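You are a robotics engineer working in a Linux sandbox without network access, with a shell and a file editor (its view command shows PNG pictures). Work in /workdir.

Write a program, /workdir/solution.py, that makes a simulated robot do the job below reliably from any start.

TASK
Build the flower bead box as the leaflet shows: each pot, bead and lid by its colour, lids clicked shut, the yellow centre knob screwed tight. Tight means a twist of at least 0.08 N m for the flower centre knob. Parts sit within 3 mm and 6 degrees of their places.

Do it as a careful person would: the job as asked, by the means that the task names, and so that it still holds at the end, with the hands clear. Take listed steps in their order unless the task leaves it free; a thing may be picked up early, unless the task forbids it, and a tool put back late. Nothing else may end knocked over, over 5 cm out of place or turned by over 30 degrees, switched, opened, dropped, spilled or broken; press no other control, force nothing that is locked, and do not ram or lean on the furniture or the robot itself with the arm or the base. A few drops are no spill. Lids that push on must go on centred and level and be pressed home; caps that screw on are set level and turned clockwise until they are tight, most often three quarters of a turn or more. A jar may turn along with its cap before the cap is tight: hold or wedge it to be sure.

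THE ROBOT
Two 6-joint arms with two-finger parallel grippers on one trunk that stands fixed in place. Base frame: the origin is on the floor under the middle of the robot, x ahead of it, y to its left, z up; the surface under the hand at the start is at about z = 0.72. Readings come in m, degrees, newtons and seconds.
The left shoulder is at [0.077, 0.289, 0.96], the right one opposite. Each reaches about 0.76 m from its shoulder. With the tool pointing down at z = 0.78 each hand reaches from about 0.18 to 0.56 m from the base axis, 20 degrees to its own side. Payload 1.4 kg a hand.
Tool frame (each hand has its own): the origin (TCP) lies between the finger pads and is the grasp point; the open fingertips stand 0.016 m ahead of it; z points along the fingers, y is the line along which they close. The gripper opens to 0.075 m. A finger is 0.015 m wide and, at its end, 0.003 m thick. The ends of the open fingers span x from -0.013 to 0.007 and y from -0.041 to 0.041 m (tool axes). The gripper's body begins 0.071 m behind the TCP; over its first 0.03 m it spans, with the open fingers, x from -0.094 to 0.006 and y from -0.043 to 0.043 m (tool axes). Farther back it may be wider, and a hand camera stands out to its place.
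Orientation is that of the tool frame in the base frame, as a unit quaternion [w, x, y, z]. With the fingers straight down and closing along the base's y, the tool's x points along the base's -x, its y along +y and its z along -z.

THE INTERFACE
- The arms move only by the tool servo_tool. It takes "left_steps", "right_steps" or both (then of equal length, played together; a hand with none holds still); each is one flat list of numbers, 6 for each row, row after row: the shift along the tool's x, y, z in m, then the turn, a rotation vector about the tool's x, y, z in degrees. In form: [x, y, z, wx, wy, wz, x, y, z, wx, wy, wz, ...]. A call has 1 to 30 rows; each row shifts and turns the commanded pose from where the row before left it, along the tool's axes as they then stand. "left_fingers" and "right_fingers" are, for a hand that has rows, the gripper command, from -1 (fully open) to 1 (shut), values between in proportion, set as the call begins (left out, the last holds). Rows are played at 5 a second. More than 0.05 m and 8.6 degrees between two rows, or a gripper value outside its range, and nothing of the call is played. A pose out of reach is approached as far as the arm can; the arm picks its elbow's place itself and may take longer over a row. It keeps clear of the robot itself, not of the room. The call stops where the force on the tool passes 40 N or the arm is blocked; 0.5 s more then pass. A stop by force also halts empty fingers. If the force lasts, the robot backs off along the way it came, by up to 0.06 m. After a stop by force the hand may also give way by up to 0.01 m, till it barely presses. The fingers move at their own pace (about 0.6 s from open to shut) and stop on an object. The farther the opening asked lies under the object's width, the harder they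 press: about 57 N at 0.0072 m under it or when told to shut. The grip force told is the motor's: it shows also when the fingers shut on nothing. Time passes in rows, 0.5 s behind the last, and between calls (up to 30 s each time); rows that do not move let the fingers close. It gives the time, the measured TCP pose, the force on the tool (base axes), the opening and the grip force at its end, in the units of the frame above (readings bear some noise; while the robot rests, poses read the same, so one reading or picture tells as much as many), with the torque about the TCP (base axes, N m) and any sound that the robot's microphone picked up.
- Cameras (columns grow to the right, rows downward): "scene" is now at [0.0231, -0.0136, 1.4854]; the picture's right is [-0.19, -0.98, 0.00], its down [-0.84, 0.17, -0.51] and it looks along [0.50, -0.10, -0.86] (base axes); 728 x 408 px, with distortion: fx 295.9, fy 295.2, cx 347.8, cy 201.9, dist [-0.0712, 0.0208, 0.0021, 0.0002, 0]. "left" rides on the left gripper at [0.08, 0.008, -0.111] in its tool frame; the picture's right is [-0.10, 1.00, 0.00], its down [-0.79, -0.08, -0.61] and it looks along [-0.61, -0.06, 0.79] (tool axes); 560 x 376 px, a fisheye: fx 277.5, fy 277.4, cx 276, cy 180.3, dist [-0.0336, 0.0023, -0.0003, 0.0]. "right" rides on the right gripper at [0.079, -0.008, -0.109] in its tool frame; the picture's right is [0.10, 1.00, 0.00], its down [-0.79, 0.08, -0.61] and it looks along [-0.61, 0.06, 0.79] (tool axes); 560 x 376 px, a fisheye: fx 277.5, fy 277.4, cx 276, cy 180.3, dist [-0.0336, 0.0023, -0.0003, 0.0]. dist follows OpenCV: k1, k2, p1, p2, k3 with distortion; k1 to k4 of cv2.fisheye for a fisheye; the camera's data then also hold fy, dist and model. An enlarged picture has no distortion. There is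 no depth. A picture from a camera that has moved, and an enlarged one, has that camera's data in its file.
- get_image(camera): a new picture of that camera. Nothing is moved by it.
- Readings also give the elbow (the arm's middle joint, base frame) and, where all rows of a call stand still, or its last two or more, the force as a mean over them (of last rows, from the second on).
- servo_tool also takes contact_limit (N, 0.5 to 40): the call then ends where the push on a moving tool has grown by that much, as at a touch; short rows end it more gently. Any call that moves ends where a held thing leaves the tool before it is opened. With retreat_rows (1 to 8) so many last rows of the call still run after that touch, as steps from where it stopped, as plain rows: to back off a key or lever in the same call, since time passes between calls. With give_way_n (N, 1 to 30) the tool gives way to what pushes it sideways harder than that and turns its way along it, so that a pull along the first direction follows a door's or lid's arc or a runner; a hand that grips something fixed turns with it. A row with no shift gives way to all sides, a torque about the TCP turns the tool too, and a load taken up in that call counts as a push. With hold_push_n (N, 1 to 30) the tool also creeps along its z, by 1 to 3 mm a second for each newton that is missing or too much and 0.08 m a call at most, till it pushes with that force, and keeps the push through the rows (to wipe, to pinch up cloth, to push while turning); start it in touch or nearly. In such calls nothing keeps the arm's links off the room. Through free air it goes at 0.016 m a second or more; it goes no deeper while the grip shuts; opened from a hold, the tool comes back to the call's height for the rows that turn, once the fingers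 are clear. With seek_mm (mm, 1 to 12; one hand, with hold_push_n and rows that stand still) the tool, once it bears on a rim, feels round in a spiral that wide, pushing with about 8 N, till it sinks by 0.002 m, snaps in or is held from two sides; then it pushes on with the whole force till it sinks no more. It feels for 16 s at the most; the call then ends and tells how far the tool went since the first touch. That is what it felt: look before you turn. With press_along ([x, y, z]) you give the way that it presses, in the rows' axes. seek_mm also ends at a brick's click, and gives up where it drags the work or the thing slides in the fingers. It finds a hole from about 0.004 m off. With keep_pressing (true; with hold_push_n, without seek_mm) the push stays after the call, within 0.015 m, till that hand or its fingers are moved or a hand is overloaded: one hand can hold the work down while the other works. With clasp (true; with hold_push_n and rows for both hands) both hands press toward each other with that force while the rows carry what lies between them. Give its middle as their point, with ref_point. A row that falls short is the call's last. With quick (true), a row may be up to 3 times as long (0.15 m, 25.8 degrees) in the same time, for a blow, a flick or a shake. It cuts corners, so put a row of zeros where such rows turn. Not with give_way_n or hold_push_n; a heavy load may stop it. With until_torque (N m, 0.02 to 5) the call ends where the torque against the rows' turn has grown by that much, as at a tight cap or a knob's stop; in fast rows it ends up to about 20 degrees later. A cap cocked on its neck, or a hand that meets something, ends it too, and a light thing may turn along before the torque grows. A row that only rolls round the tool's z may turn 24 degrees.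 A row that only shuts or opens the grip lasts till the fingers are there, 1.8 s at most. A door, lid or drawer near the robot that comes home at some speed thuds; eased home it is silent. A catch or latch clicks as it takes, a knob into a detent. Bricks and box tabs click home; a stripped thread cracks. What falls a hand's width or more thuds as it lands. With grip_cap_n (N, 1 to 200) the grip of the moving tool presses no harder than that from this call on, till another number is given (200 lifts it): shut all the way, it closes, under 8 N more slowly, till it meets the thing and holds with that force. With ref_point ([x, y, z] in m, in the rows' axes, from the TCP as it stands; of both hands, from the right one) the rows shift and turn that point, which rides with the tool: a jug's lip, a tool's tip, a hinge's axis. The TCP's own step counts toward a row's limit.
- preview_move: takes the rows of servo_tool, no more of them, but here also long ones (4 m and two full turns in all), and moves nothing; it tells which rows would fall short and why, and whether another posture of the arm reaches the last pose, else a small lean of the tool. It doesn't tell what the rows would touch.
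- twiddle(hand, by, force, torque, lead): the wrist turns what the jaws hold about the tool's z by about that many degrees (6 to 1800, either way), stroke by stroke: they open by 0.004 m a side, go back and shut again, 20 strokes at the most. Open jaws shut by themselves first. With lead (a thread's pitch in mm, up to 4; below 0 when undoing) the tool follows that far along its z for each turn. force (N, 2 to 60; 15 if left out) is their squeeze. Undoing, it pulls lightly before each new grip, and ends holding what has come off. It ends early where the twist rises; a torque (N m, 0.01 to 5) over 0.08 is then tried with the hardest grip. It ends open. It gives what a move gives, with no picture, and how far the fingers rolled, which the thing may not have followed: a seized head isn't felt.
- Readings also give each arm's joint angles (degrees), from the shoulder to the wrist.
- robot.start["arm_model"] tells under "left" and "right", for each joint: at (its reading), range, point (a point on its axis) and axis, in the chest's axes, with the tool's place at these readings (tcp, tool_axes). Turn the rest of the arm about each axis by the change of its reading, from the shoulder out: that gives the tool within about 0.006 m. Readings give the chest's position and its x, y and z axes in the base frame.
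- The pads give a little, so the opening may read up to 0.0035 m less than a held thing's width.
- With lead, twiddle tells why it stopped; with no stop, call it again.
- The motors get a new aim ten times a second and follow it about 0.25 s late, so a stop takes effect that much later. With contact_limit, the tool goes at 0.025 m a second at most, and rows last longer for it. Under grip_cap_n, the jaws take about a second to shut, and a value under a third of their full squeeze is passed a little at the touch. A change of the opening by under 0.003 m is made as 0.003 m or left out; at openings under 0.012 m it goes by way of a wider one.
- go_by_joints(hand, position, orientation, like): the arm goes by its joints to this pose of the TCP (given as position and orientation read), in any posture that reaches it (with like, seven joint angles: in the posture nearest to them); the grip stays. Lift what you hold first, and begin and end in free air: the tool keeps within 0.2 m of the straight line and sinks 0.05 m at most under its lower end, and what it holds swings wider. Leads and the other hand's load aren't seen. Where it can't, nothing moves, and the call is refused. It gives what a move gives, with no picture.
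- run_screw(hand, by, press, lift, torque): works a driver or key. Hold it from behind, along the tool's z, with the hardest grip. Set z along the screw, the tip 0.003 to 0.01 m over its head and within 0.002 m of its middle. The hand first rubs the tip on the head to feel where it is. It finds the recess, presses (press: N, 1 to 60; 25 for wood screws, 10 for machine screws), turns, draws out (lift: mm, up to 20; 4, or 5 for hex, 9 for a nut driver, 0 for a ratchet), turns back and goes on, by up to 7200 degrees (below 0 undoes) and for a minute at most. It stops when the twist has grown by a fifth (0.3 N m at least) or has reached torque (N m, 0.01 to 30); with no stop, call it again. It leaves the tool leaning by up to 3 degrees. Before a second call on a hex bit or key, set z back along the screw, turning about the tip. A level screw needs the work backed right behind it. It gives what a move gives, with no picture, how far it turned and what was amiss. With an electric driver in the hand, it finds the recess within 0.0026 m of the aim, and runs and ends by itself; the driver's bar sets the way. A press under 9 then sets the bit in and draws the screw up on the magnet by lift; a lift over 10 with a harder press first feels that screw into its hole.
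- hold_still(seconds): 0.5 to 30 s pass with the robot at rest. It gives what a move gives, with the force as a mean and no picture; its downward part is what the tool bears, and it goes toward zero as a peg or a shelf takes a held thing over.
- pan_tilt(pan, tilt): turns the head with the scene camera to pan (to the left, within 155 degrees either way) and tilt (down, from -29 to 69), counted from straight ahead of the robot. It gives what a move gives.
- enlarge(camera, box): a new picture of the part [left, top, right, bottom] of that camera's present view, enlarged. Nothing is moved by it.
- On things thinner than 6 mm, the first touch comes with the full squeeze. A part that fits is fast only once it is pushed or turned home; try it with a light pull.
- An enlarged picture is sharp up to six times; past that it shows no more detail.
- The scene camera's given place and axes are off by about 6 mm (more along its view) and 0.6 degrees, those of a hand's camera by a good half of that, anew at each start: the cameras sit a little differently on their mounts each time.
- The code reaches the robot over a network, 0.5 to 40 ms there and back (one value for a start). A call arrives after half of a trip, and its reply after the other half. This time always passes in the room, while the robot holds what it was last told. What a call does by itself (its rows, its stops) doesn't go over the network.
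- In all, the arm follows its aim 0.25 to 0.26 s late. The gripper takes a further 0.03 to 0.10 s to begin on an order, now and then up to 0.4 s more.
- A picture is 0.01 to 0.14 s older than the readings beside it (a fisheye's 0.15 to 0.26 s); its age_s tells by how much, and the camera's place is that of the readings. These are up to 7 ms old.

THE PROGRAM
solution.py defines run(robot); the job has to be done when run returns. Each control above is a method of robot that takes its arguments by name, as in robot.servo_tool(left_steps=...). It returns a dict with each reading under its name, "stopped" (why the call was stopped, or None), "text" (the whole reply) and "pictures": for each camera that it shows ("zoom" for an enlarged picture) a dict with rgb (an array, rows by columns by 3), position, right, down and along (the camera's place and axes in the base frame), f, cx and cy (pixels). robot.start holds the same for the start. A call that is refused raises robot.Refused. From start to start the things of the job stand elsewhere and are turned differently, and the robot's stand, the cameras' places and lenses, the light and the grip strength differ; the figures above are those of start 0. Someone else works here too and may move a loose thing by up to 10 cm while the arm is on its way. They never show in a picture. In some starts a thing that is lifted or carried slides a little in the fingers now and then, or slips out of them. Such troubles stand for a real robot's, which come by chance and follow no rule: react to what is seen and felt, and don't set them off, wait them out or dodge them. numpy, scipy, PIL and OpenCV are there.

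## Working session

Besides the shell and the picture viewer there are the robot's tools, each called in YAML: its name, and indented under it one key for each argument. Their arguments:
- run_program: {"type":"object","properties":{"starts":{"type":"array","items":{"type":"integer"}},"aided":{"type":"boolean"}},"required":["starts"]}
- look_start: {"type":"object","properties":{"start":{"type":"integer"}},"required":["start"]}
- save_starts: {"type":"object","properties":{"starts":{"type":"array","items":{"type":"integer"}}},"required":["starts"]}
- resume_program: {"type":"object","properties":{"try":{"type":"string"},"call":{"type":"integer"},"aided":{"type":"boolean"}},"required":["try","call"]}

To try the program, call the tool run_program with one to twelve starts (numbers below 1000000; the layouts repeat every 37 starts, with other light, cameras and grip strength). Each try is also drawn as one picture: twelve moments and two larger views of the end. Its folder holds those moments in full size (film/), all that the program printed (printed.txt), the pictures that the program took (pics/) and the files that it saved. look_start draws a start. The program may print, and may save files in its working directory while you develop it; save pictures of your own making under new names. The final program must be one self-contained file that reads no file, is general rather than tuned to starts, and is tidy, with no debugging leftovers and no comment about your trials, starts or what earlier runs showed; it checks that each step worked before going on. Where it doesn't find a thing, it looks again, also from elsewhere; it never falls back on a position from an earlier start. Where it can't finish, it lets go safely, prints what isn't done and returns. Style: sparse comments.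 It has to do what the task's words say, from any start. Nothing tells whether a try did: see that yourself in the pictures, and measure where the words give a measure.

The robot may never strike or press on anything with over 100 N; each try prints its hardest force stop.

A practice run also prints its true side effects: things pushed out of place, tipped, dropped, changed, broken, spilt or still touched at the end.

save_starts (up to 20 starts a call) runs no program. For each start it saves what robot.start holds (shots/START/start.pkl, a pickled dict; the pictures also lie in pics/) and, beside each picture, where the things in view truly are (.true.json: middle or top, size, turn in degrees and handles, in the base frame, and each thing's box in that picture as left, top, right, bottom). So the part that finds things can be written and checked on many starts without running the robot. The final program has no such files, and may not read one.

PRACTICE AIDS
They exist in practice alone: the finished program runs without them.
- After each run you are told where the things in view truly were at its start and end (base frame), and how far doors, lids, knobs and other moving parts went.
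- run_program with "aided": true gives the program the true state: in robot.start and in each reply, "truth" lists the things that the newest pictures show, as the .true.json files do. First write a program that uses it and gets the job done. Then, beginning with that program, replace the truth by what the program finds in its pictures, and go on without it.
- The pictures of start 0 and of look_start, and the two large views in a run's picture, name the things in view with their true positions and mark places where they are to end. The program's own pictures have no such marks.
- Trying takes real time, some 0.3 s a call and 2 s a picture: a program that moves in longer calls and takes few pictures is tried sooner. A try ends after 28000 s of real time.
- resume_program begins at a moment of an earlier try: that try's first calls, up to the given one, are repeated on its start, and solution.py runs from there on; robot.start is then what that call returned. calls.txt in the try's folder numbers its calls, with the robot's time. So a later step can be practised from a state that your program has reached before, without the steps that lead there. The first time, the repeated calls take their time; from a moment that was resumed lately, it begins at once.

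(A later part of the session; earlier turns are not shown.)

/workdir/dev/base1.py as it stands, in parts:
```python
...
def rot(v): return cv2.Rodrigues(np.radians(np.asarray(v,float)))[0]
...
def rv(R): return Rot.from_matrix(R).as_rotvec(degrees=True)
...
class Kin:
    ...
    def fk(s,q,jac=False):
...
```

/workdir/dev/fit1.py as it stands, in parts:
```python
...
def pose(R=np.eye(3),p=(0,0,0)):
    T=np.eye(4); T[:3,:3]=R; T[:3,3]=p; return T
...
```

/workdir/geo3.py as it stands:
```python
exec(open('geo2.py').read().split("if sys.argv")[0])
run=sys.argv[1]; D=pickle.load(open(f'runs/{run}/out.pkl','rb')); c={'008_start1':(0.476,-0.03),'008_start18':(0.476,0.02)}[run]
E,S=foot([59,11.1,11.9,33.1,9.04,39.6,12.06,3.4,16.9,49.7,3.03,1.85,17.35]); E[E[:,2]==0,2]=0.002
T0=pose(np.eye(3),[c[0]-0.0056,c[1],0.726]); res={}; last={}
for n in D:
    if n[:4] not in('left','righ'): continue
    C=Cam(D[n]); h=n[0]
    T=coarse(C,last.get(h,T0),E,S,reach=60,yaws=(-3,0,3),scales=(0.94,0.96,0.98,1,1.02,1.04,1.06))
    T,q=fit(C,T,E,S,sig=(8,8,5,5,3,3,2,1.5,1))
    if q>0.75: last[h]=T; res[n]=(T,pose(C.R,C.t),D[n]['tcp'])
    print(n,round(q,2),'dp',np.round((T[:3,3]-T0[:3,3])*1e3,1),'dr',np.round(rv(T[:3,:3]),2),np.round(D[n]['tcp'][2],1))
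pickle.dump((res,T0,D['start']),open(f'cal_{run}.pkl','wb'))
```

View /workdir/m.png

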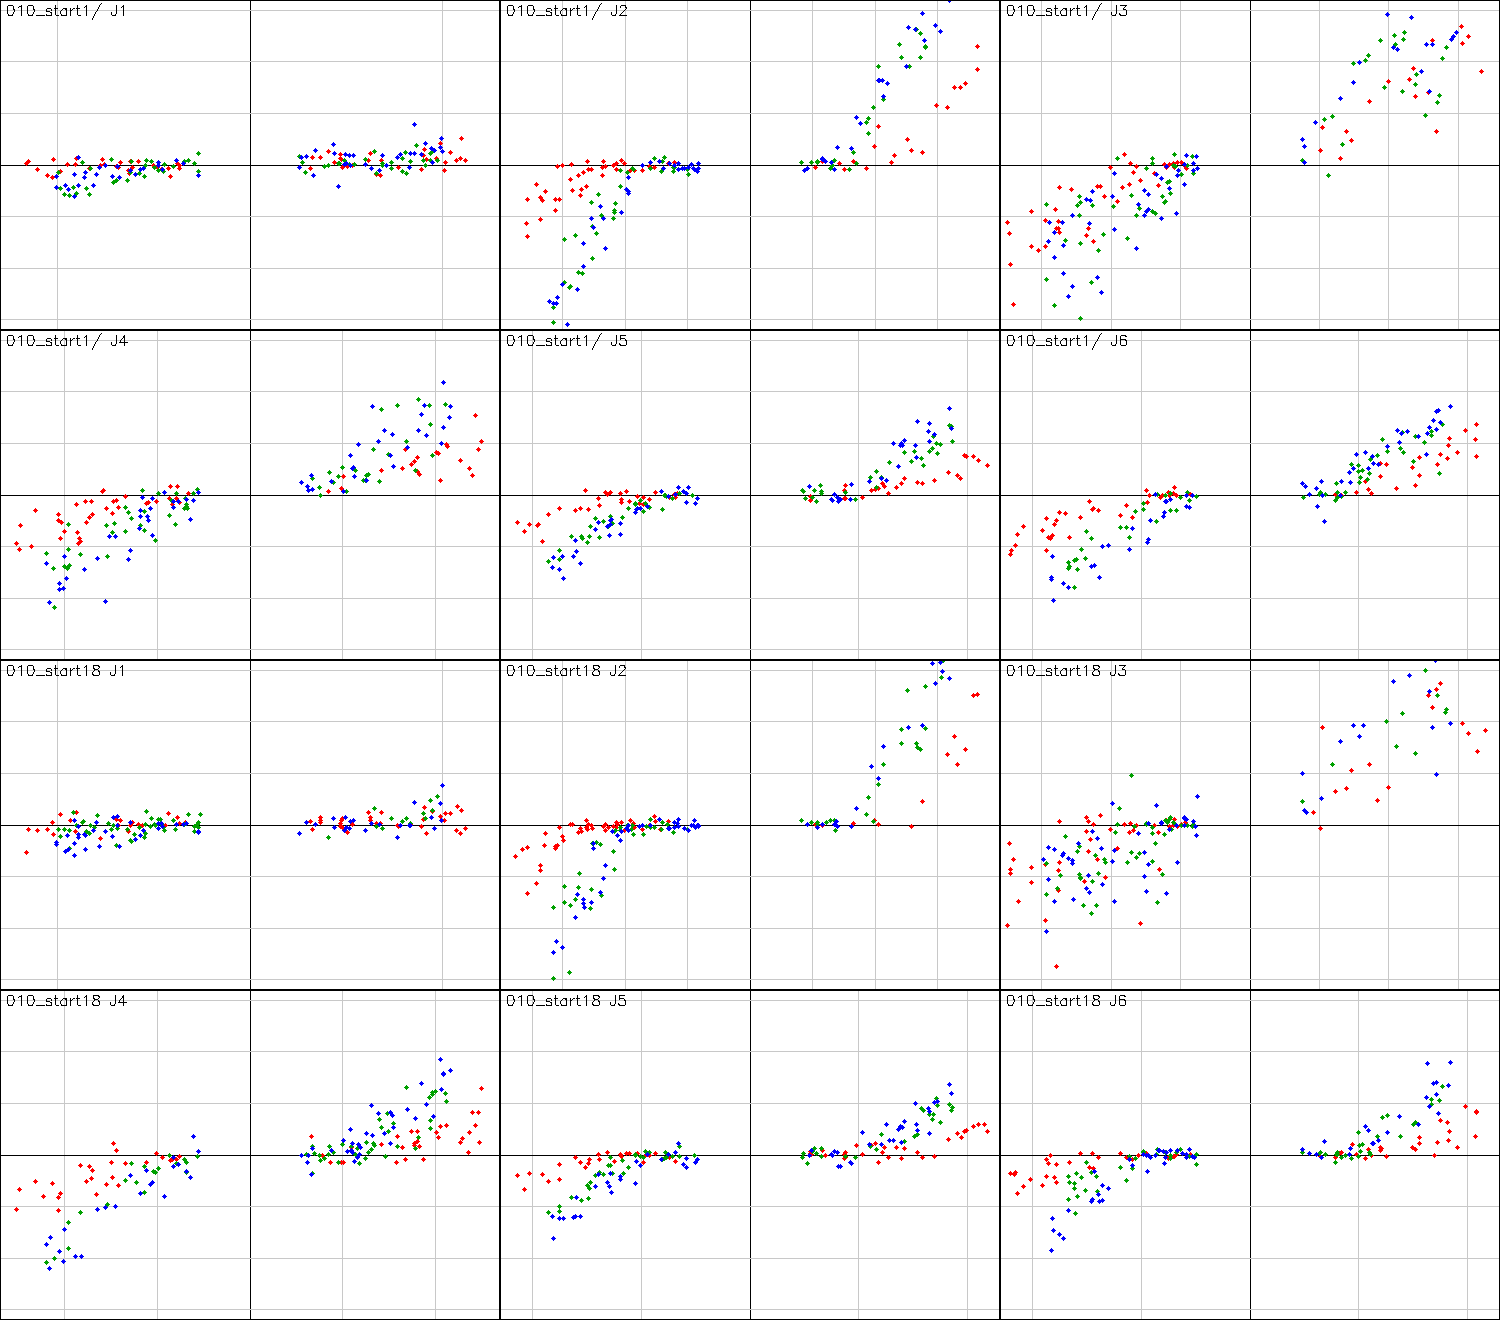

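```bash
cd /workdir; sed -i "s/last.get(h,T0),E,S,reach=60/last.get(h,T0),E,S,reach=100/" geo3.py; python3 geo3.py 008_start18 | cut -c1-14 | tr '\n' ' '; cat > cal.py <<'E'
for f in ['base1','cam1','fit1']: exec(open(f'dev/{f}.py').read())
from scipy.optimize import least_squares
def grav(k,q):
    p,R,J=k.fk(q,True); Rm=np.eye(3); t=np.zeros(3); P=[];A=[]
    for i in range(6):
        P.append(Rm@k.pt[i]+t); A.append(Rm@k.ax[i]); Ri=rot(k.ax[i]*(q[i]-k.at[i])); t=t+Rm@(k.pt[i]-Ri@k.pt[i]); Rm=Rm@Ri
    ms=[(1,1.4,(P[1]+P[2])/2),(2,1.0,(P[2]+P[3])/2),(3,0.45,(P[3]+P[4])/2),(4,0.4,P[5]),(5,0.8,p+R@[-0.035,0,-0.09])]
    return np.array([sum(A[j]@np.cross(c-P[j],[0,0,-9.8*m]) for l,m,c in ms if l>=j) for j in range(6)])
for run in ['008_start1','008_start18']:
    res,T0,start=pickle.load(open(f'cal_{run}.pkl','rb'))
    for h in ['left','right']:
        k=Kin(start,h); N=[n for n in res if n.startswith(h)]; q=np.array([res[n][2][2] for n in N]); G=np.array([grav(k,x) for x in q])
        sg=np.sign(np.array([res[n][2][3]-res[n][2][2] for n in N]))
        mount=[inv(pose(*k.fk(q[i])[::-1]))@res[n][1] for i,n in enumerate(N)]
        M=[inv(res[n][1])@res[n][0] for n in N]
        W=np.array([1 if '_v' in n else 0.3 for n in N])
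        for flex in (0,1):
            def f(x,full=False):
                out=[]
                for i in range(len(N)):
                    p,R=k.fk(q[i]+x[:6]+flex*x[12:18]*G[i]+flex*x[18:24]*sg[i]); T=pose(R,p)@mount[i]@pose(rot(x[9:12]),x[6:9]/1e3)@M[i]
                    out.append(np.r_[(T[:3,3]-T0[:3,3])*1e3,rv(T[:3,:3])*4]*(1 if full else W[i]))
                return np.array(out) if full else np.r_[np.ravel(out),x[:6]/2,x[6:9]/3,x[9:12]/0.3,x[12:18]/0.5,x[18:]/0.3]
            r=least_squares(f,np.zeros(24)); e=f(r.x,True)[W==1]
            print('\n',run,h,len(N),'rms mm',e[:,:3].std(0).round(2),'deg',(e[:,3:].std(0)/4).round(2),'d',r.x[:6].round(2),'mount',r.x[6:12].round(1),'flex',r.x[12:18].round(2),'bl',r.x[18:].round(2),end='')
        print('\n   G',G.mean(0).round(1))
E
python3 cal.py
```

```text
right_v0 0.79  right_v1 0.81  right_v2 0.8 d right_v3 0.89  right_v4 0.85  right_v7 0.84  right_v10 0.87 right_v11 0.8  right_v12 0.81 right_j0_0 0.8 right_j0_1 0.8 right_j0_2 0.7 right_j0_3 0.8 right_j1_0 0.8 right_j1_1 0.8 right_j2_0 0.7 right_j2_1 0.8 right_j2_2 0.8 right_j2_3 0.8 right_j3_0 0.8 right_j3_1 0.8 right_j3_2 0.8 right_j3_3 0.8 right_j4_0 0.8 right_j4_1 0.8 right_j4_2 0.8 right_j4_3 0.8 right_j5_0 0.8 right_j5_1 0.8 right_j5_2 0.8 right_j5_3 0.8 left_v1 0.56 d left_v2 0.42 d left_v3 0.51 d left_v10 0.51  left_v11 0.78  left_v12 0.83  left_j0_0 0.84 left_j0_1 0.81 left_j0_2 0.8  left_j0_3 0.8  left_j1_0 0.82 left_j1_1 0.81 left_j2_0 0.82 left_j2_1 0.79 left_j2_2 0.81 left_j2_3 0.81 left_j3_0 0.81 left_j3_1 0.82 left_j3_2 0.82 left_j3_3 0.61 left_j4_0 0.82 left_j4_1 0.82 left_j4_2 0.82 left_j4_3 0.82 left_j5_0 0.82 left_j5_1 0.82 left_j5_2 0.83 left_j5_3 0.81 
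 008_start1 left 28 rms mm [1.06 0.59 1.45] deg [0.12 0.21 0.18] d [-1.3   0.71 -0.11  2.32 -0.22 -0.98] mount [-1.3  4.6  4.2  0.1  0.   0.1] flex [0. 0. 0. 0. 0. 0.] bl [0. 0. 0. 0. 0. 0.]
 008_start1 left 28 rms mm [0.6  0.39 0.73] deg [0.17 0.15 0.17] d [-1.25  1.42 -0.43  2.57 -0.14 -1.01] mount [-1.5  4.1  3.8 -0.   0.   0.1] flex [ 0.   -0.03 -0.04  0.08 -0.23 -0.02] bl [-0.11 -0.13  0.    0.02 -0.1   0.03]
   G [ 0.  12.9  5.5  0.2  0.  -0. ]

 008_start1 right 31 rms mm [0.89 1.17 1.18] deg [0.19 0.16 0.15] d [ 1.06 -0.39  0.99 -2.02  2.24  2.37] mount [ 1.3 -1.9 -4.6 -0.2 -0.2 -0.2] flex [0. 0. 0. 0. 0. 0.] bl [0. 0. 0. 0. 0. 0.]
 008_start1 right 31 rms mm [0.47 0.66 0.31] deg [0.18 0.11 0.07] d [ 1.05 -1.81  0.94 -1.89  2.17  2.32] mount [ 1.8 -2.9 -3.3 -0.1 -0.2 -0.2] flex [0.   0.1  0.02 0.25 0.46 0.01] bl [-0.14 -0.01 -0.01 -0.08 -0.07  0.01]
   G [ 0.  11.9  5.4  0.2 -0.  -0. ]

 008_start18 left 23 rms mm [0.63 0.18 0.66] deg [0.14 0.19 0.08] d [-0.12  0.77 -0.08 -3.31 -0.55  5.15] mount [ -5.4 -11.2  -4.   -0.2   0.1   0.1] flex [0. 0. 0. 0. 0. 0.] bl [0. 0. 0. 0. 0. 0.]
 008_start18 left 23 rms mm [0.07 0.17 0.2 ] deg [0.09 0.07 0.06] d [ 0.11 -2.01  0.42 -3.53 -0.35  5.34] mount [ -3.5 -10.4  -3.9  -0.3   0.1   0. ] flex [-0.    0.2   0.03 -0.16 -0.03 -0.  ] bl [-0.08 -0.09  0.03 -0.07 -0.12  0.01]
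   G [ 0.  13.3  5.5  0.2  0.  -0. ]

 008_start18 right 31 rms mm [0.64 1.09 1.  ] deg [0.07 0.13 0.15] d [-0.55 -0.06  0.92 -0.15 -0.24 -0.65] mount [-0.4  4.   6.5  0.1 -0.1 -0.1] flex [0. 0. 0. 0. 0. 0.] bl [0. 0. 0. 0. 0. 0.]
 008_start18 right 31 rms mm [0.55 0.43 0.46] deg [0.06 0.09 0.12] d [-0.51  1.22 -0.99  0.14 -0.28 -0.78] mount [ 0.3  3.4  3.6 -0.  -0.1 -0.1] flex [ 0.   -0.04  0.16  0.23 -0.12 -0.03] bl [-0.18 -0.04  0.02 -0.01 -0.   -0.12]
   G [ 0.  11.9  5.5  0.2 -0.   0. ]
```

```bash
cd /workdir; ls; ls dev runs shots; cat dev/base1.py dev/cam1.py dev/fit1.py
```

```text
cal.py
cal_008_start1.pkl
cal_008_start18.pkl
dev
geo.py
geo2.py
geo3.py
m.png
m1.png
m2.png
m3.png
mont.py
pics
pl1.py
plot.py
rect.py
runs
shots
solution.py
start0
summ.py
summ2.py
dev:
base0.py
base1.py
cam1.py
fit1.py

runs:
002_start1
003_start3
004_start3
005_start3
006_start3
007_start3
008_start1
008_start18
009_start1
009_start18
010_start1
010_start18

shots:
0
1
10
11
12
13
14
15
16
17
18
19
2
3
4
5
6
7
8
9
import numpy as np, pickle, time, cv2
from PIL import Image
from scipy.spatial.transform import Rotation as Rot
np.set_printoptions(precision=4,suppress=True,linewidth=200)
R0=np.diag([-1.,1,-1])
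def rot(v): return cv2.Rodrigues(np.radians(np.asarray(v,float)))[0]
def Rz(a): return rot([0,0,a])
def Ry(a): return rot([0,a,0])
def Rx(a): return rot([a,0,0])
def q2R(q): return Rot.from_quat([q[1],q[2],q[3],q[0]]).as_matrix()
def rv(R): return Rot.from_matrix(R).as_rotvec(degrees=True)
JI=[0,1,3,4,5,6]
class Kin:
    def __init__(s,start,h):
        m=start['arm_model'][h]; c=np.array([0,0,start['chest position'][2]])
        s.at=np.array(m['at'])[JI]; s.rng=np.array(m['range'])[JI]
        s.pt=np.array(m['point'])[JI]+c; ax=np.array(m['axis'])[JI]; s.ax=ax/np.linalg.norm(ax,axis=1)[:,None]
        s.tcp=np.array(m['tcp'])+c; U,_,V=np.linalg.svd(np.array(m['tool_axes']).T); s.R=U@V
    def fk(s,q,jac=False):
        R=np.eye(3); t=np.zeros(3); P=[];A=[]
        for i in range(6):
            P.append(R@s.pt[i]+t); A.append(R@s.ax[i])
            Ri=rot(s.ax[i]*(q[i]-s.at[i])); t=t+R@(s.pt[i]-Ri@s.pt[i]); R=R@Ri
        p=R@s.tcp+t; Rt=R@s.R
        if not jac: return p,Rt
        A=np.array(A); J=np.vstack([np.cross(A,p-np.array(P)).T,A.T])
        return p,Rt,J
    def ik(s,p,R,q):
        q=np.array(q,float)
        for it in range(60):
            pp,RR,J=s.fk(q,True); e=np.r_[p-pp,np.radians(rv(R@RR.T))]
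            if np.abs(e).max()<1e-6: return q
            d=np.degrees(np.linalg.solve(J.T@J+1e-6*np.eye(6),J.T@e)); q+=d*min(1,15/np.abs(d).max())
        return None
class Arm:
    def __init__(s,robot,h):
        s.robot=robot; s.h=h; s.k=Kin(robot.start,h); s.up(robot.start); s.cp,s.cR=s.k.fk(s.k.at); s.qc=s.k.at.copy()
    def up(s,r):
        s.r=r; h=s.h
        s.p=np.array(r[h+'_position']); s.R=q2R(r[h+'_orientation']); s.F=np.array(r[h+'_wrist_force']); s.M=np.array(r[h+'_moment']); s.gap=r[h+'_finger_gap']; s.qr=np.array(r[h+'_joint angles'])[JI]
        p,R,J=s.k.fk(s.qr,True); e=np.r_[s.p-p,np.radians(rv(s.R@R.T))]; W=np.array([1/5e-5]*3+[1/6e-4]*3)
        A=np.vstack([J*W[:,None],np.eye(6)/5e-4]); s.q=s.qr+np.degrees(np.linalg.lstsq(A,np.r_[e*W,np.zeros(6)],rcond=None)[0]); s.fkerr=e
        s.tau=J.T@np.r_[s.F,s.M]
    def play(s,poses,fingers=None,**kw):
        rows=[]
        for p,R in poses:
            rows+=list(s.cR.T@(p-s.cp))+list(rv(s.cR.T@R)); s.cp,s.cR=np.array(p),R
        a={s.h+'_steps':[float(x) for x in rows]}
        if fingers is not None: a[s.h+'_fingers']=fingers
        r=s.robot.servo_tool(**a,**kw); s.up(r); s.qc=s.k.ik(s.cp,s.cR,s.q)
        return r
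    def go(s,p,R=None,fingers=None,step=0.03,n=None,still=0,**kw):
        R=s.cR if R is None else R; p=np.array(p,float); w=rv(s.cR.T@R)
        if n is None: n=int(max(1,np.ceil(np.linalg.norm(p-s.cp)/step),np.ceil(np.linalg.norm(w)/8)))
        return s.play([(s.cp+(p-s.cp)*k/n,s.cR@rot(w*k/n)) for k in list(range(1,n+1))+[n]*still],fingers,**kw)
    def goq(s,q,n=1,still=0,fingers=None):
        return s.play([s.k.fk(s.qc+(q-s.qc)*k/n) for k in list(range(1,n+1))+[n]*still],fingers)
    def log(s,t=''):
        print(t,s.h,'t',s.r['time_s'],'err mm',np.round((s.p-s.cp)*1000,1),'qc-q',np.round(s.qc-s.q,2) if s.qc is not None else None,'q',np.round(s.q,2),'tau',np.round(s.tau,2),'gap',s.gap,s.r['stopped'] or '')
class Cam:
    def __init__(s,p):
        s.rgb=p['rgb']; s.t=np.array(p['position'],float); U,_,V=np.linalg.svd(np.array([p['right'],p['down'],p['along']]).T); s.R=U@V
        s.f=np.array([p['f'],p.get('fy',p['f'])]); s.c=np.array([p['cx'],p['cy']]); s.model=p.get('model'); s.k=p.get('dist')
    def pix(s,X):
        X=np.asarray(X,float)
        if s.model=='fisheye':
            r=np.hypot(X[...,0],X[...,1])+1e-12; th=np.arctan2(r,X[...,2]); k=s.k; t2=th*th
            u=X[...,:2]*(th*(1+t2*(k[0]+t2*(k[1]+t2*(k[2]+t2*k[3]))))/r)[...,None]
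        else:
            u=X[...,:2]/np.maximum(X[...,2:],1e-3)
            if s.model=='radial':
                k=s.k; x,y=u[...,0],u[...,1]; r2=x*x+y*y; g=1+r2*(k[0]+r2*(k[1]+r2*k[4]))
                u=np.stack([x*g+2*k[2]*x*y+k[3]*(r2+2*x*x),y*g+k[2]*(r2+2*y*y)+2*k[3]*x*y],-1)
        return u*s.f+s.c
    def proj(s,P): return s.pix((np.asarray(P,float)-s.t)@s.R)
UP=np.array([0,0,1.])
def pose(R=np.eye(3),p=(0,0,0)):
    T=np.eye(4); T[:3,:3]=R; T[:3,3]=p; return T
def inv(T): return pose(T[:3,:3].T,-T[:3,:3].T@T[:3,3])
def app(T,P): return np.asarray(P)@T[:3,:3].T+T[:3,3]
def unit(v): return v/(np.linalg.norm(v,axis=-1,keepdims=True)+1e-12)
def circle(r,n=40,c=(0,0)):
    a=np.arange(n)*2*np.pi/n; return np.c_[np.cos(a),np.sin(a)]*r+c
def normals(poly):
    d=unit(np.roll(poly,-1,0)-poly); return np.c_[d[:,1],-d[:,0]]
def grow(poly,d):
    n=normals(poly); m=np.roll(n,1,0)
    return poly+d*(n+m)/(1+(n*m).sum(1))[:,None]
def petal(R=0.023,step=21,tip=0.035,half=0.005):
    a=np.radians(np.arange(-6,7)*step)
    return np.vstack([np.c_[np.cos(a),np.sin(a)]*R,[[-tip,half],[-tip,-half]]])
# columns: point(3) tangent(3) outward(3) mode tag ; mode 0 always, 1 if wall faces the eye, 2 if wall faces away
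def ring(poly,z,mode=0,step=0.002,tag=0,counts=None):
    out=[]; n=normals(poly)
    for i,(a,b) in enumerate(zip(poly,np.roll(poly,-1,0))):
        k=max(1,int(round(np.linalg.norm(b-a)/step))) if counts is None else counts[i]
        for t in (np.arange(k)+0.5)/k: out.append([*(a+t*(b-a)),z,*unit(b-a),0,*n[i],0,mode,tag])
    return np.array(out)
def solid(poly,z0,z1):
    n=normals(poly); return np.vstack([np.c_[n,0*n[:,0],-(n*poly).sum(1)],[[0,0,1,-z1],[0,0,-1,z0]]])
def hidden(P,eye,planes,margin=0.0002):
    a=P@planes[:,:3].T+planes[:,3]+margin; b=planes[:,:3]@eye+planes[:,3]+margin
    t=a/np.where(np.abs(a-b)<1e-12,1e-12,a-b)
    lo=np.where(a>0,np.where(b>0,2,t),0).max(1); hi=np.where((a<=0)&(b>0),t,1).min(1)
    return lo<hi
def sample(img,uv):
    sh=uv.shape[:-1]; m=uv.reshape(sh[0],-1,2).astype(np.float32)
    return cv2.remap(img,m[...,0],m[...,1],cv2.INTER_LINEAR,borderMode=cv2.BORDER_REPLICATE).reshape(*sh,-1)
def visible(C,T,E,solids=()):
    eye=app(inv(T),C.t); face=((eye-E[:,:3])*E[:,6:9]).sum(1)/np.linalg.norm(eye-E[:,:3],axis=1)
    ok=(E[:,9]==0)|((E[:,9]==1)&(face>0.05))|((E[:,9]==2)&(face<0))
    for s in solids: ok&=~hidden(E[:,:3],eye,s)
    uv=C.proj(app(T,E[:,:3])); h,w=C.rgb.shape[:2]
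    return ok&(uv>3).all(1)&(uv[:,0]<w-4)&(uv[:,1]<h-4)
def search(C,T,E,reach):
    if not hasattr(C,'img'): C.img=cv2.GaussianBlur(C.rgb.astype(np.float32),(0,0),0.9)
    P=app(T,E[:,:3]); uv=C.proj(P); t=unit(C.proj(P+1e-4*E[:,3:6]@T[:3,:3].T)-uv); n=np.c_[t[:,1],-t[:,0]]
    s=np.arange(-reach-2,reach+3)
    prof=sample(C.img,uv[:,None,None]+s[None,:,None,None]*n[:,None,None]+np.array([-3,-1.5,0,1.5,3])[None,None,:,None]*t[:,None,None]).mean(2)
    g=np.linalg.norm(prof[:,2:]-prof[:,:-2],axis=2)/2
    a,b,c=g[:,:-2],g[:,1:-1],g[:,2:]
    off=s[2:-2]+0.5*(a-c)/np.minimum(a-2*b+c,-1e-6)
    return uv,n,np.where((b>=a)&(b>c),off,1e3),np.where((b>=a)&(b>c),b,0)
def fit(C,T,E,solids=(),sig=(12,8,5,3,2,1.5,1),prior=(0.02,10),ret=False):
    T0=T.copy(); W=np.r_[[1/prior[0]]*3,[1/np.radians(prior[1])]*3]
    for sg in sig:
        V=E[visible(C,T,E,solids)]
        uv,n,off,g=search(C,T,V,int(2.5*sg+1)); base=(uv*n).sum(1); st=g*g/(g*g+9)
        for it in range(3):
            P=app(T,V[:,:3]); u=C.proj(P); r=off+(base-(u*n).sum(1))[:,None]
            k=(st*np.exp(-0.5*(r/sg)**2)).argmax(1); i=np.arange(len(V)); r=r[i,k]; w=st[i,k]/(1+(r/sg*1.5)**2)**2
            G=np.stack([((C.proj(P+d*1e-5)-u)*n).sum(1)*1e5 for d in np.eye(3)],1); J=np.c_[G,np.cross(P-T[:3,3],G)]
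            H=(J*w[:,None]).T@J/sg**2/4; e=np.r_[T0[:3,3]-T[:3,3],np.radians(rv(T0[:3,:3]@T[:3,:3].T))]
            d=np.linalg.solve(H+np.diag(W*W),J.T@(w*r)/sg**2/4+W*W*e)
            T=pose(rot(np.degrees(d[3:]))@T[:3,:3],T[:3,3]+d[:3])
    good=(np.abs(r)<1.5)&(st[i,k]>0.2)
    if ret: return T,good.mean(),(visible,V,u+r[:,None]*n,n,w)
    return T,good.mean()
def coarse(C,T,E,solids=(),reach=60,yaws=(0,),scales=(1,)):
    if not hasattr(C,'grad'):
        im=cv2.GaussianBlur(cv2.resize(C.rgb,None,fx=0.25,fy=0.25,interpolation=cv2.INTER_AREA).astype(np.float32),(0,0),0.6)
        gx,gy=cv2.Sobel(im,-1,1,0)/8,cv2.Sobel(im,-1,0,1)/8
        C.grad=np.stack([np.linalg.norm(gx*np.cos(a)+gy*np.sin(a),axis=2) for a in np.arange(12)*np.pi/12]); C.grad=C.grad/(C.grad+6); C.grad-=C.grad.mean(0)*0.8
    k=reach//4; G=np.pad(C.grad,((0,0),(k,k+1),(k,k+1))); best=(-1e9,)
    for y in yaws:
        for sc in scales:
            Ty=pose(T[:3,:3]@Rz(y),C.t+(T[:3,3]-C.t)*sc); V=E[visible(C,Ty,E,solids)]; P=app(Ty,V[:,:3]); uv=C.proj(P); t=C.proj(P+1e-4*V[:,3:6]@Ty[:3,:3].T)-uv
            b=np.round(np.arctan2(-t[:,0],t[:,1])/np.pi*12).astype(int)%12; ij=np.round((uv-1.5)/4).astype(int)
            S=sum(G[b[i],ij[i,1]:ij[i,1]+2*k+1,ij[i,0]:ij[i,0]+2*k+1] for i in range(len(V)))
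            v,u=np.unravel_index(S.argmax(),S.shape)
            if S.max()>best[0]:
                z=(Ty[:3,3]-C.t)@C.R[:,2]; Ty[:3,3]+=C.R[:,:2]@(np.array([u-k,v-k])*4/C.f)*z; best=(S.max(),Ty)
    return best[1]
def draw(C,T,E,solids=(),s=2,im=None,col=(255,255,0)):
    if im is None: im=cv2.resize(C.rgb,None,fx=s,fy=s,interpolation=cv2.INTER_CUBIC)
    for u in C.proj(app(T,E[visible(C,T,E,solids),:3])): cv2.circle(im,(int((u[0]+0.5)*s*4-2),int((u[1]+0.5)*s*4-2)),4,col,-1,cv2.LINE_AA,2)
    return im
```

View /workdir/start0/pics/000_scene.png

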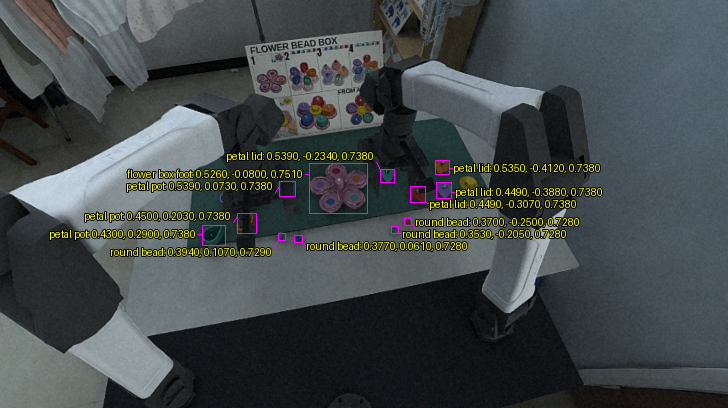

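```bash
cd /workdir; cat geo2.py; echo ------; cat cal.py; echo ------; cat solution.py | tail -60; cat summ2.py; cat mont.py
```

```text
exec(open('geo.py').read().split("if __name__")[0])
import sys
def rep(E):
    out=[]
    for k in range(5):
        R=Rz(72*k); F=E.copy()
        for i in (0,3,6): F[:,i:i+3]=E[:,i:i+3]@R.T
        out.append(F)
    return np.vstack(out)
def foot(x):
    r,zf,dot,lobe,zl,zp,rp,g,zr,zs,rs,g2,zr2=np.array(x)/1e3
    c=np.array([r,0]); o=petal()+c
    L=ring(circle(lobe,32,c),zl,0,counts=[2]*32); a=np.abs(np.arange(64)+0.5-32)/64*360; L=L[a>85]
    B=ring(circle(lobe,32,c),0,1,counts=[2]*32)[a>85]
    E=rep(np.vstack([ring(circle(dot,24,c),zf,0,counts=[1]*24),L,B,ring(grow(o,g),zr,0,counts=[2]*12+[6,2,6]),ring(grow(o,g2),zr2,0,counts=[2]*12+[6,2,6])]))
    E=np.vstack([E,ring(circle(rp,32),zp,0,counts=[1]*32),ring(circle(rs,16),zs,0,counts=[1]*16)])
    return E,[solid(circle(rp,16),0,zp)]+[solid(grow(o,0.002)@Rz(72*k)[:2,:2].T,0,zr-0.0005) for k in range(5)][:0]
def lid(x):
    zt,ch,zb,zg,rg,a0=np.array(x)/1e3
    o=petal(); g=circle(rg,8)@Rz(a0*1e3)[:2,:2].T
    return np.vstack([ring(o,zt-ch,2,counts=PC),ring(o,zb,1,counts=PC),ring(g,zg,0,counts=[4]*8)]),[solid(circle(0.0075,8),zt,zg-0.003)]
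def knob(x):
    R,t,zt,r,amp,a0=np.array(x)/1e3
    a=np.arange(80)*2*np.pi/80; g=np.c_[np.cos(a),np.sin(a)]*(r+amp*np.cos(10*(a-np.radians(a0*1e3))))[:,None]
    return np.vstack([ring(circle(R,32),t,0,counts=[3]*32),ring(circle(R,32),0,1,counts=[3]*32),ring(g,zt,0,counts=[1]*80)]),[solid(circle(r+amp,16),t,zt-0.001)]
if sys.argv[1]=='foot':
    T=pose(np.eye(3),[0.526-0.0057,-0.08,0.726])
    x,Ts,ims=shapefit(foot,[60,10.5,12,33,10,40,10.5,3.0,16,50,2.2,2,16],[1,2,3,4,5,6,7,8,9,10,11,12],['foot0','foot1','foot2','foot3','footc0','footd0','footc1','footd1'][:4],T,dict(reach=30,yaws=(-2,0,2),scales=(0.96,0.98,1,1.02,1.04)),8)
    save(ims[:2])
if sys.argv[1]=='lid':
    x,Ts,ims=shapefit(lid,[8,0.5,5,23.5,4.5,0],[2,3,4,5],[f'lid{i}' for i in range(4)],truth((0.449,-0.307),-75,0.726),dict(yaws=(-2,0,2),scales=(0.96,0.98,1,1.02,1.04)),8)
    save(ims[:2])
if sys.argv[1]=='knob':
    x,Ts,ims=shapefit(knob,[27,3,19,15,0.7,0],[1,2,3,4,5],[f'knob{i}' for i in range(2)],pose(np.eye(3),[0.455,-0.475,0.726]),dict(reach=80,yaws=range(0,36,4),scales=(0.96,0.98,1,1.02,1.04)),8)
    save(ims[:2])
------
for f in ['base1','cam1','fit1']: exec(open(f'dev/{f}.py').read())
from scipy.optimize import least_squares
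def grav(k,q):
    p,R,J=k.fk(q,True); Rm=np.eye(3); t=np.zeros(3); P=[];A=[]
    for i in range(6):
        P.append(Rm@k.pt[i]+t); A.append(Rm@k.ax[i]); Ri=rot(k.ax[i]*(q[i]-k.at[i])); t=t+Rm@(k.pt[i]-Ri@k.pt[i]); Rm=Rm@Ri
    ms=[(1,1.4,(P[1]+P[2])/2),(2,1.0,(P[2]+P[3])/2),(3,0.45,(P[3]+P[4])/2),(4,0.4,P[5]),(5,0.8,p+R@[-0.035,0,-0.09])]
    return np.array([sum(A[j]@np.cross(c-P[j],[0,0,-9.8*m]) for l,m,c in ms if l>=j) for j in range(6)])
for run in ['008_start1','008_start18']:
    res,T0,start=pickle.load(open(f'cal_{run}.pkl','rb'))
    for h in ['left','right']:
        k=Kin(start,h); N=[n for n in res if n.startswith(h)]; q=np.array([res[n][2][2] for n in N]); G=np.array([grav(k,x) for x in q])
        sg=np.sign(np.array([res[n][2][3]-res[n][2][2] for n in N]))
        mount=[inv(pose(*k.fk(q[i])[::-1]))@res[n][1] for i,n in enumerate(N)]
        M=[inv(res[n][1])@res[n][0] for n in N]
        W=np.array([1 if '_v' in n else 0.3 for n in N])
        for flex in (0,1):
            def f(x,full=False):
                out=[]
                for i in range(len(N)):
                    p,R=k.fk(q[i]+x[:6]+flex*x[12:18]*G[i]+flex*x[18:24]*sg[i]); T=pose(R,p)@mount[i]@pose(rot(x[9:12]),x[6:9]/1e3)@M[i]
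                    out.append(np.r_[(T[:3,3]-T0[:3,3])*1e3,rv(T[:3,:3])*4]*(1 if full else W[i]))
                return np.array(out) if full else np.r_[np.ravel(out),x[:6]/2,x[6:9]/3,x[9:12]/0.3,x[12:18]/0.5,x[18:]/0.3]
            r=least_squares(f,np.zeros(24)); e=f(r.x,True)[W==1]
            print('\n',run,h,len(N),'rms mm',e[:,:3].std(0).round(2),'deg',(e[:,3:].std(0)/4).round(2),'d',r.x[:6].round(2),'mount',r.x[6:12].round(1),'flex',r.x[12:18].round(2),'bl',r.x[18:].round(2),end='')
        print('\n   G',G.mean(0).round(1))
------
        for it in range(60):
            pp,RR,J=s.fk(q,True); e=np.r_[p-pp,np.radians(rv(R@RR.T))]
            if np.abs(e).max()<1e-6: return q
            d=np.degrees(np.linalg.solve(J.T@J+1e-6*np.eye(6),J.T@e)); q+=d*min(1,15/np.abs(d).max())
        return None
class Arm:
    def __init__(s,robot,h):
        s.robot=robot; s.h=h; s.k=Kin(robot.start,h); s.up(robot.start); s.cp,s.cR=s.k.fk(s.k.at); s.qc=s.k.at.copy()
    def up(s,r):
        s.r=r; h=s.h
        s.p=np.array(r[h+'_position']); s.R=q2R(r[h+'_orientation']); s.F=np.array(r[h+'_wrist_force']); s.M=np.array(r[h+'_moment']); s.gap=r[h+'_finger_gap']; s.qr=np.array(r[h+'_joint angles'])[JI]
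        p,R,J=s.k.fk(s.qr,True); e=np.r_[s.p-p,np.radians(rv(s.R@R.T))]; W=np.array([1/5e-5]*3+[1/6e-4]*3)
        A=np.vstack([J*W[:,None],np.eye(6)/5e-4]); s.q=s.qr+np.degrees(np.linalg.lstsq(A,np.r_[e*W,np.zeros(6)],rcond=None)[0]); s.fkerr=e
        s.tau=J.T@np.r_[s.F,s.M]
    def play(s,poses,fingers=None,**kw):
        rows=[]
        for p,R in poses:
            rows+=list(s.cR.T@(p-s.cp))+list(rv(s.cR.T@R)); s.cp,s.cR=np.array(p),R
        a={s.h+'_steps':[float(x) for x in rows]}
        if fingers is not None: a[s.h+'_fingers']=fingers
        r=s.robot.servo_tool(**a,**kw); s.up(r); s.qc=s.k.ik(s.cp,s.cR,s.q)
        return r
    def go(s,p,R=None,fingers=None,step=0.03,n=None,still=0,**kw):
        R=s.cR if R is None else R; p=np.array(p,float); w=rv(s.cR.T@R)
        if n is None: n=int(max(1,np.ceil(np.linalg.norm(p-s.cp)/step),np.ceil(np.linalg.norm(w)/8)))
        return s.play([(s.cp+(p-s.cp)*k/n,s.cR@rot(w*k/n)) for k in list(range(1,n+1))+[n]*still],fingers,**kw)
    def goq(s,q,n=1,still=0,fingers=None):
        return s.play([s.k.fk(s.qc+(q-s.qc)*k/n) for k in list(range(1,n+1))+[n]*still],fingers)
    def log(s,t=''):
        print(t,s.h,'t',s.r['time_s'],'err mm',np.round((s.p-s.cp)*1000,1),'qc-q',np.round(s.qc-s.q,2) if s.qc is not None else None,'q',np.round(s.q,2),'tau',np.round(s.tau,2),'gap',s.gap,s.r['stopped'] or '')
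class Cam:
    def __init__(s,p):
        s.rgb=p['rgb']; s.t=np.array(p['position'],float); U,_,V=np.linalg.svd(np.array([p['right'],p['down'],p['along']]).T); s.R=U@V
        s.f=np.array([p['f'],p.get('fy',p['f'])]); s.c=np.array([p['cx'],p['cy']]); s.model=p.get('model'); s.k=p.get('dist')
    def pix(s,X):
        X=np.asarray(X,float)
        if s.model=='fisheye':
            r=np.hypot(X[...,0],X[...,1])+1e-12; th=np.arctan2(r,X[...,2]); k=s.k; t2=th*th
            u=X[...,:2]*(th*(1+t2*(k[0]+t2*(k[1]+t2*(k[2]+t2*k[3]))))/r)[...,None]
        else:
            u=X[...,:2]/np.maximum(X[...,2:],1e-3)
            if s.model=='radial':
                k=s.k; x,y=u[...,0],u[...,1]; r2=x*x+y*y; g=1+r2*(k[0]+r2*(k[1]+r2*k[4]))
                u=np.stack([x*g+2*k[2]*x*y+k[3]*(r2+2*x*x),y*g+k[2]*(r2+2*y*y)+2*k[3]*x*y],-1)
        return u*s.f+s.c
    def proj(s,P): return s.pix((np.asarray(P,float)-s.t)@s.R)
def run(robot):
    R=Arm(robot,'right'); log=[]
    R.go([0.33,-0.05,0.83],Rz(30)@R0,still=3)
    R.goq(R.q.copy(),1,2)
    rng=np.random.default_rng(0); q0=R.q.copy()
    top=np.array([1.2,3.8,3.5,2.6,2.2,2.2])
    for mode in range(3):
        for i in range(60):
            s=np.where(np.abs(R.q-q0)>1.0,np.sign(q0-R.q),rng.choice([-1,1],6)); A=s*top*rng.uniform(0.25,1,6)*(1,0.85,0.85)[mode]
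            q=R.q.copy()
            while np.linalg.norm(rv(R.k.fk(q+A)[1].T@R.cR))>8.2 or np.linalg.norm(R.k.fk(q+A)[0]-R.cp)>0.047 or np.linalg.norm(rv(R.k.fk(q+A)[1].T@R.R))>8.2: A*=0.9
            R.play([R.k.fk(x) for x in [[q+A,q],[q+A,q+A,q],[q+A*0.5,q+A*0.8,q+A,q+A,q+A,q]][mode]])
            log.append((mode,A,R.q-q,q))
    pickle.dump(log,open('out.pkl','wb'))
import json,sys,glob,pickle
for s in range(20):
    T={}
    for c in ['scene','left','right']:
        d=json.load(open(f'shots/{s}/pics/000_{c}.true.json'))
        for t in d['things']:
            T[(t['name'],tuple(t['centre']))]=t
    st=pickle.load(open(f'shots/{s}/start.pkl','rb'))
    print('start',s,'L',st['left_position'],'R',st['right_position'],st['head pan, tilt'])
    for n in sorted(set(k[0] for k in T)):
        print('   ',n[-4:],' '.join('(%d,%d%s|%d%s)'%(t['centre'][0]*1000,t['centre'][1]*1000,',%d'%(t['centre'][2]*1000) if 'bead' in n else '',t['yaw'],' TILT%d'%t['tilt'] if t['tilt'] else '') for k,t in sorted(T.items()) if k[0]==n))
import sys
from PIL import Image
def mont(files,cols,out='/workdir/m.png',size=None):
    ims=[Image.open(f).convert('RGB') for f in files]
    if size: ims=[i.resize((size,int(size*i.height/i.width)),Image.LANCZOS) for i in ims]
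    w=max(i.width for i in ims); h=max(i.height for i in ims)
    W=Image.new('RGB',(w*cols,h*((len(ims)+cols-1)//cols)))
    for k,i in enumerate(ims): W.paste(i,((k%cols)*w,(k//cols)*h))
    W.save(out)
if __name__=='__main__':
    a=sys.argv[1].split(':')
    mont(sys.argv[2:],int(a[0]),size=int(a[1]) if len(a)>1 else None)
```

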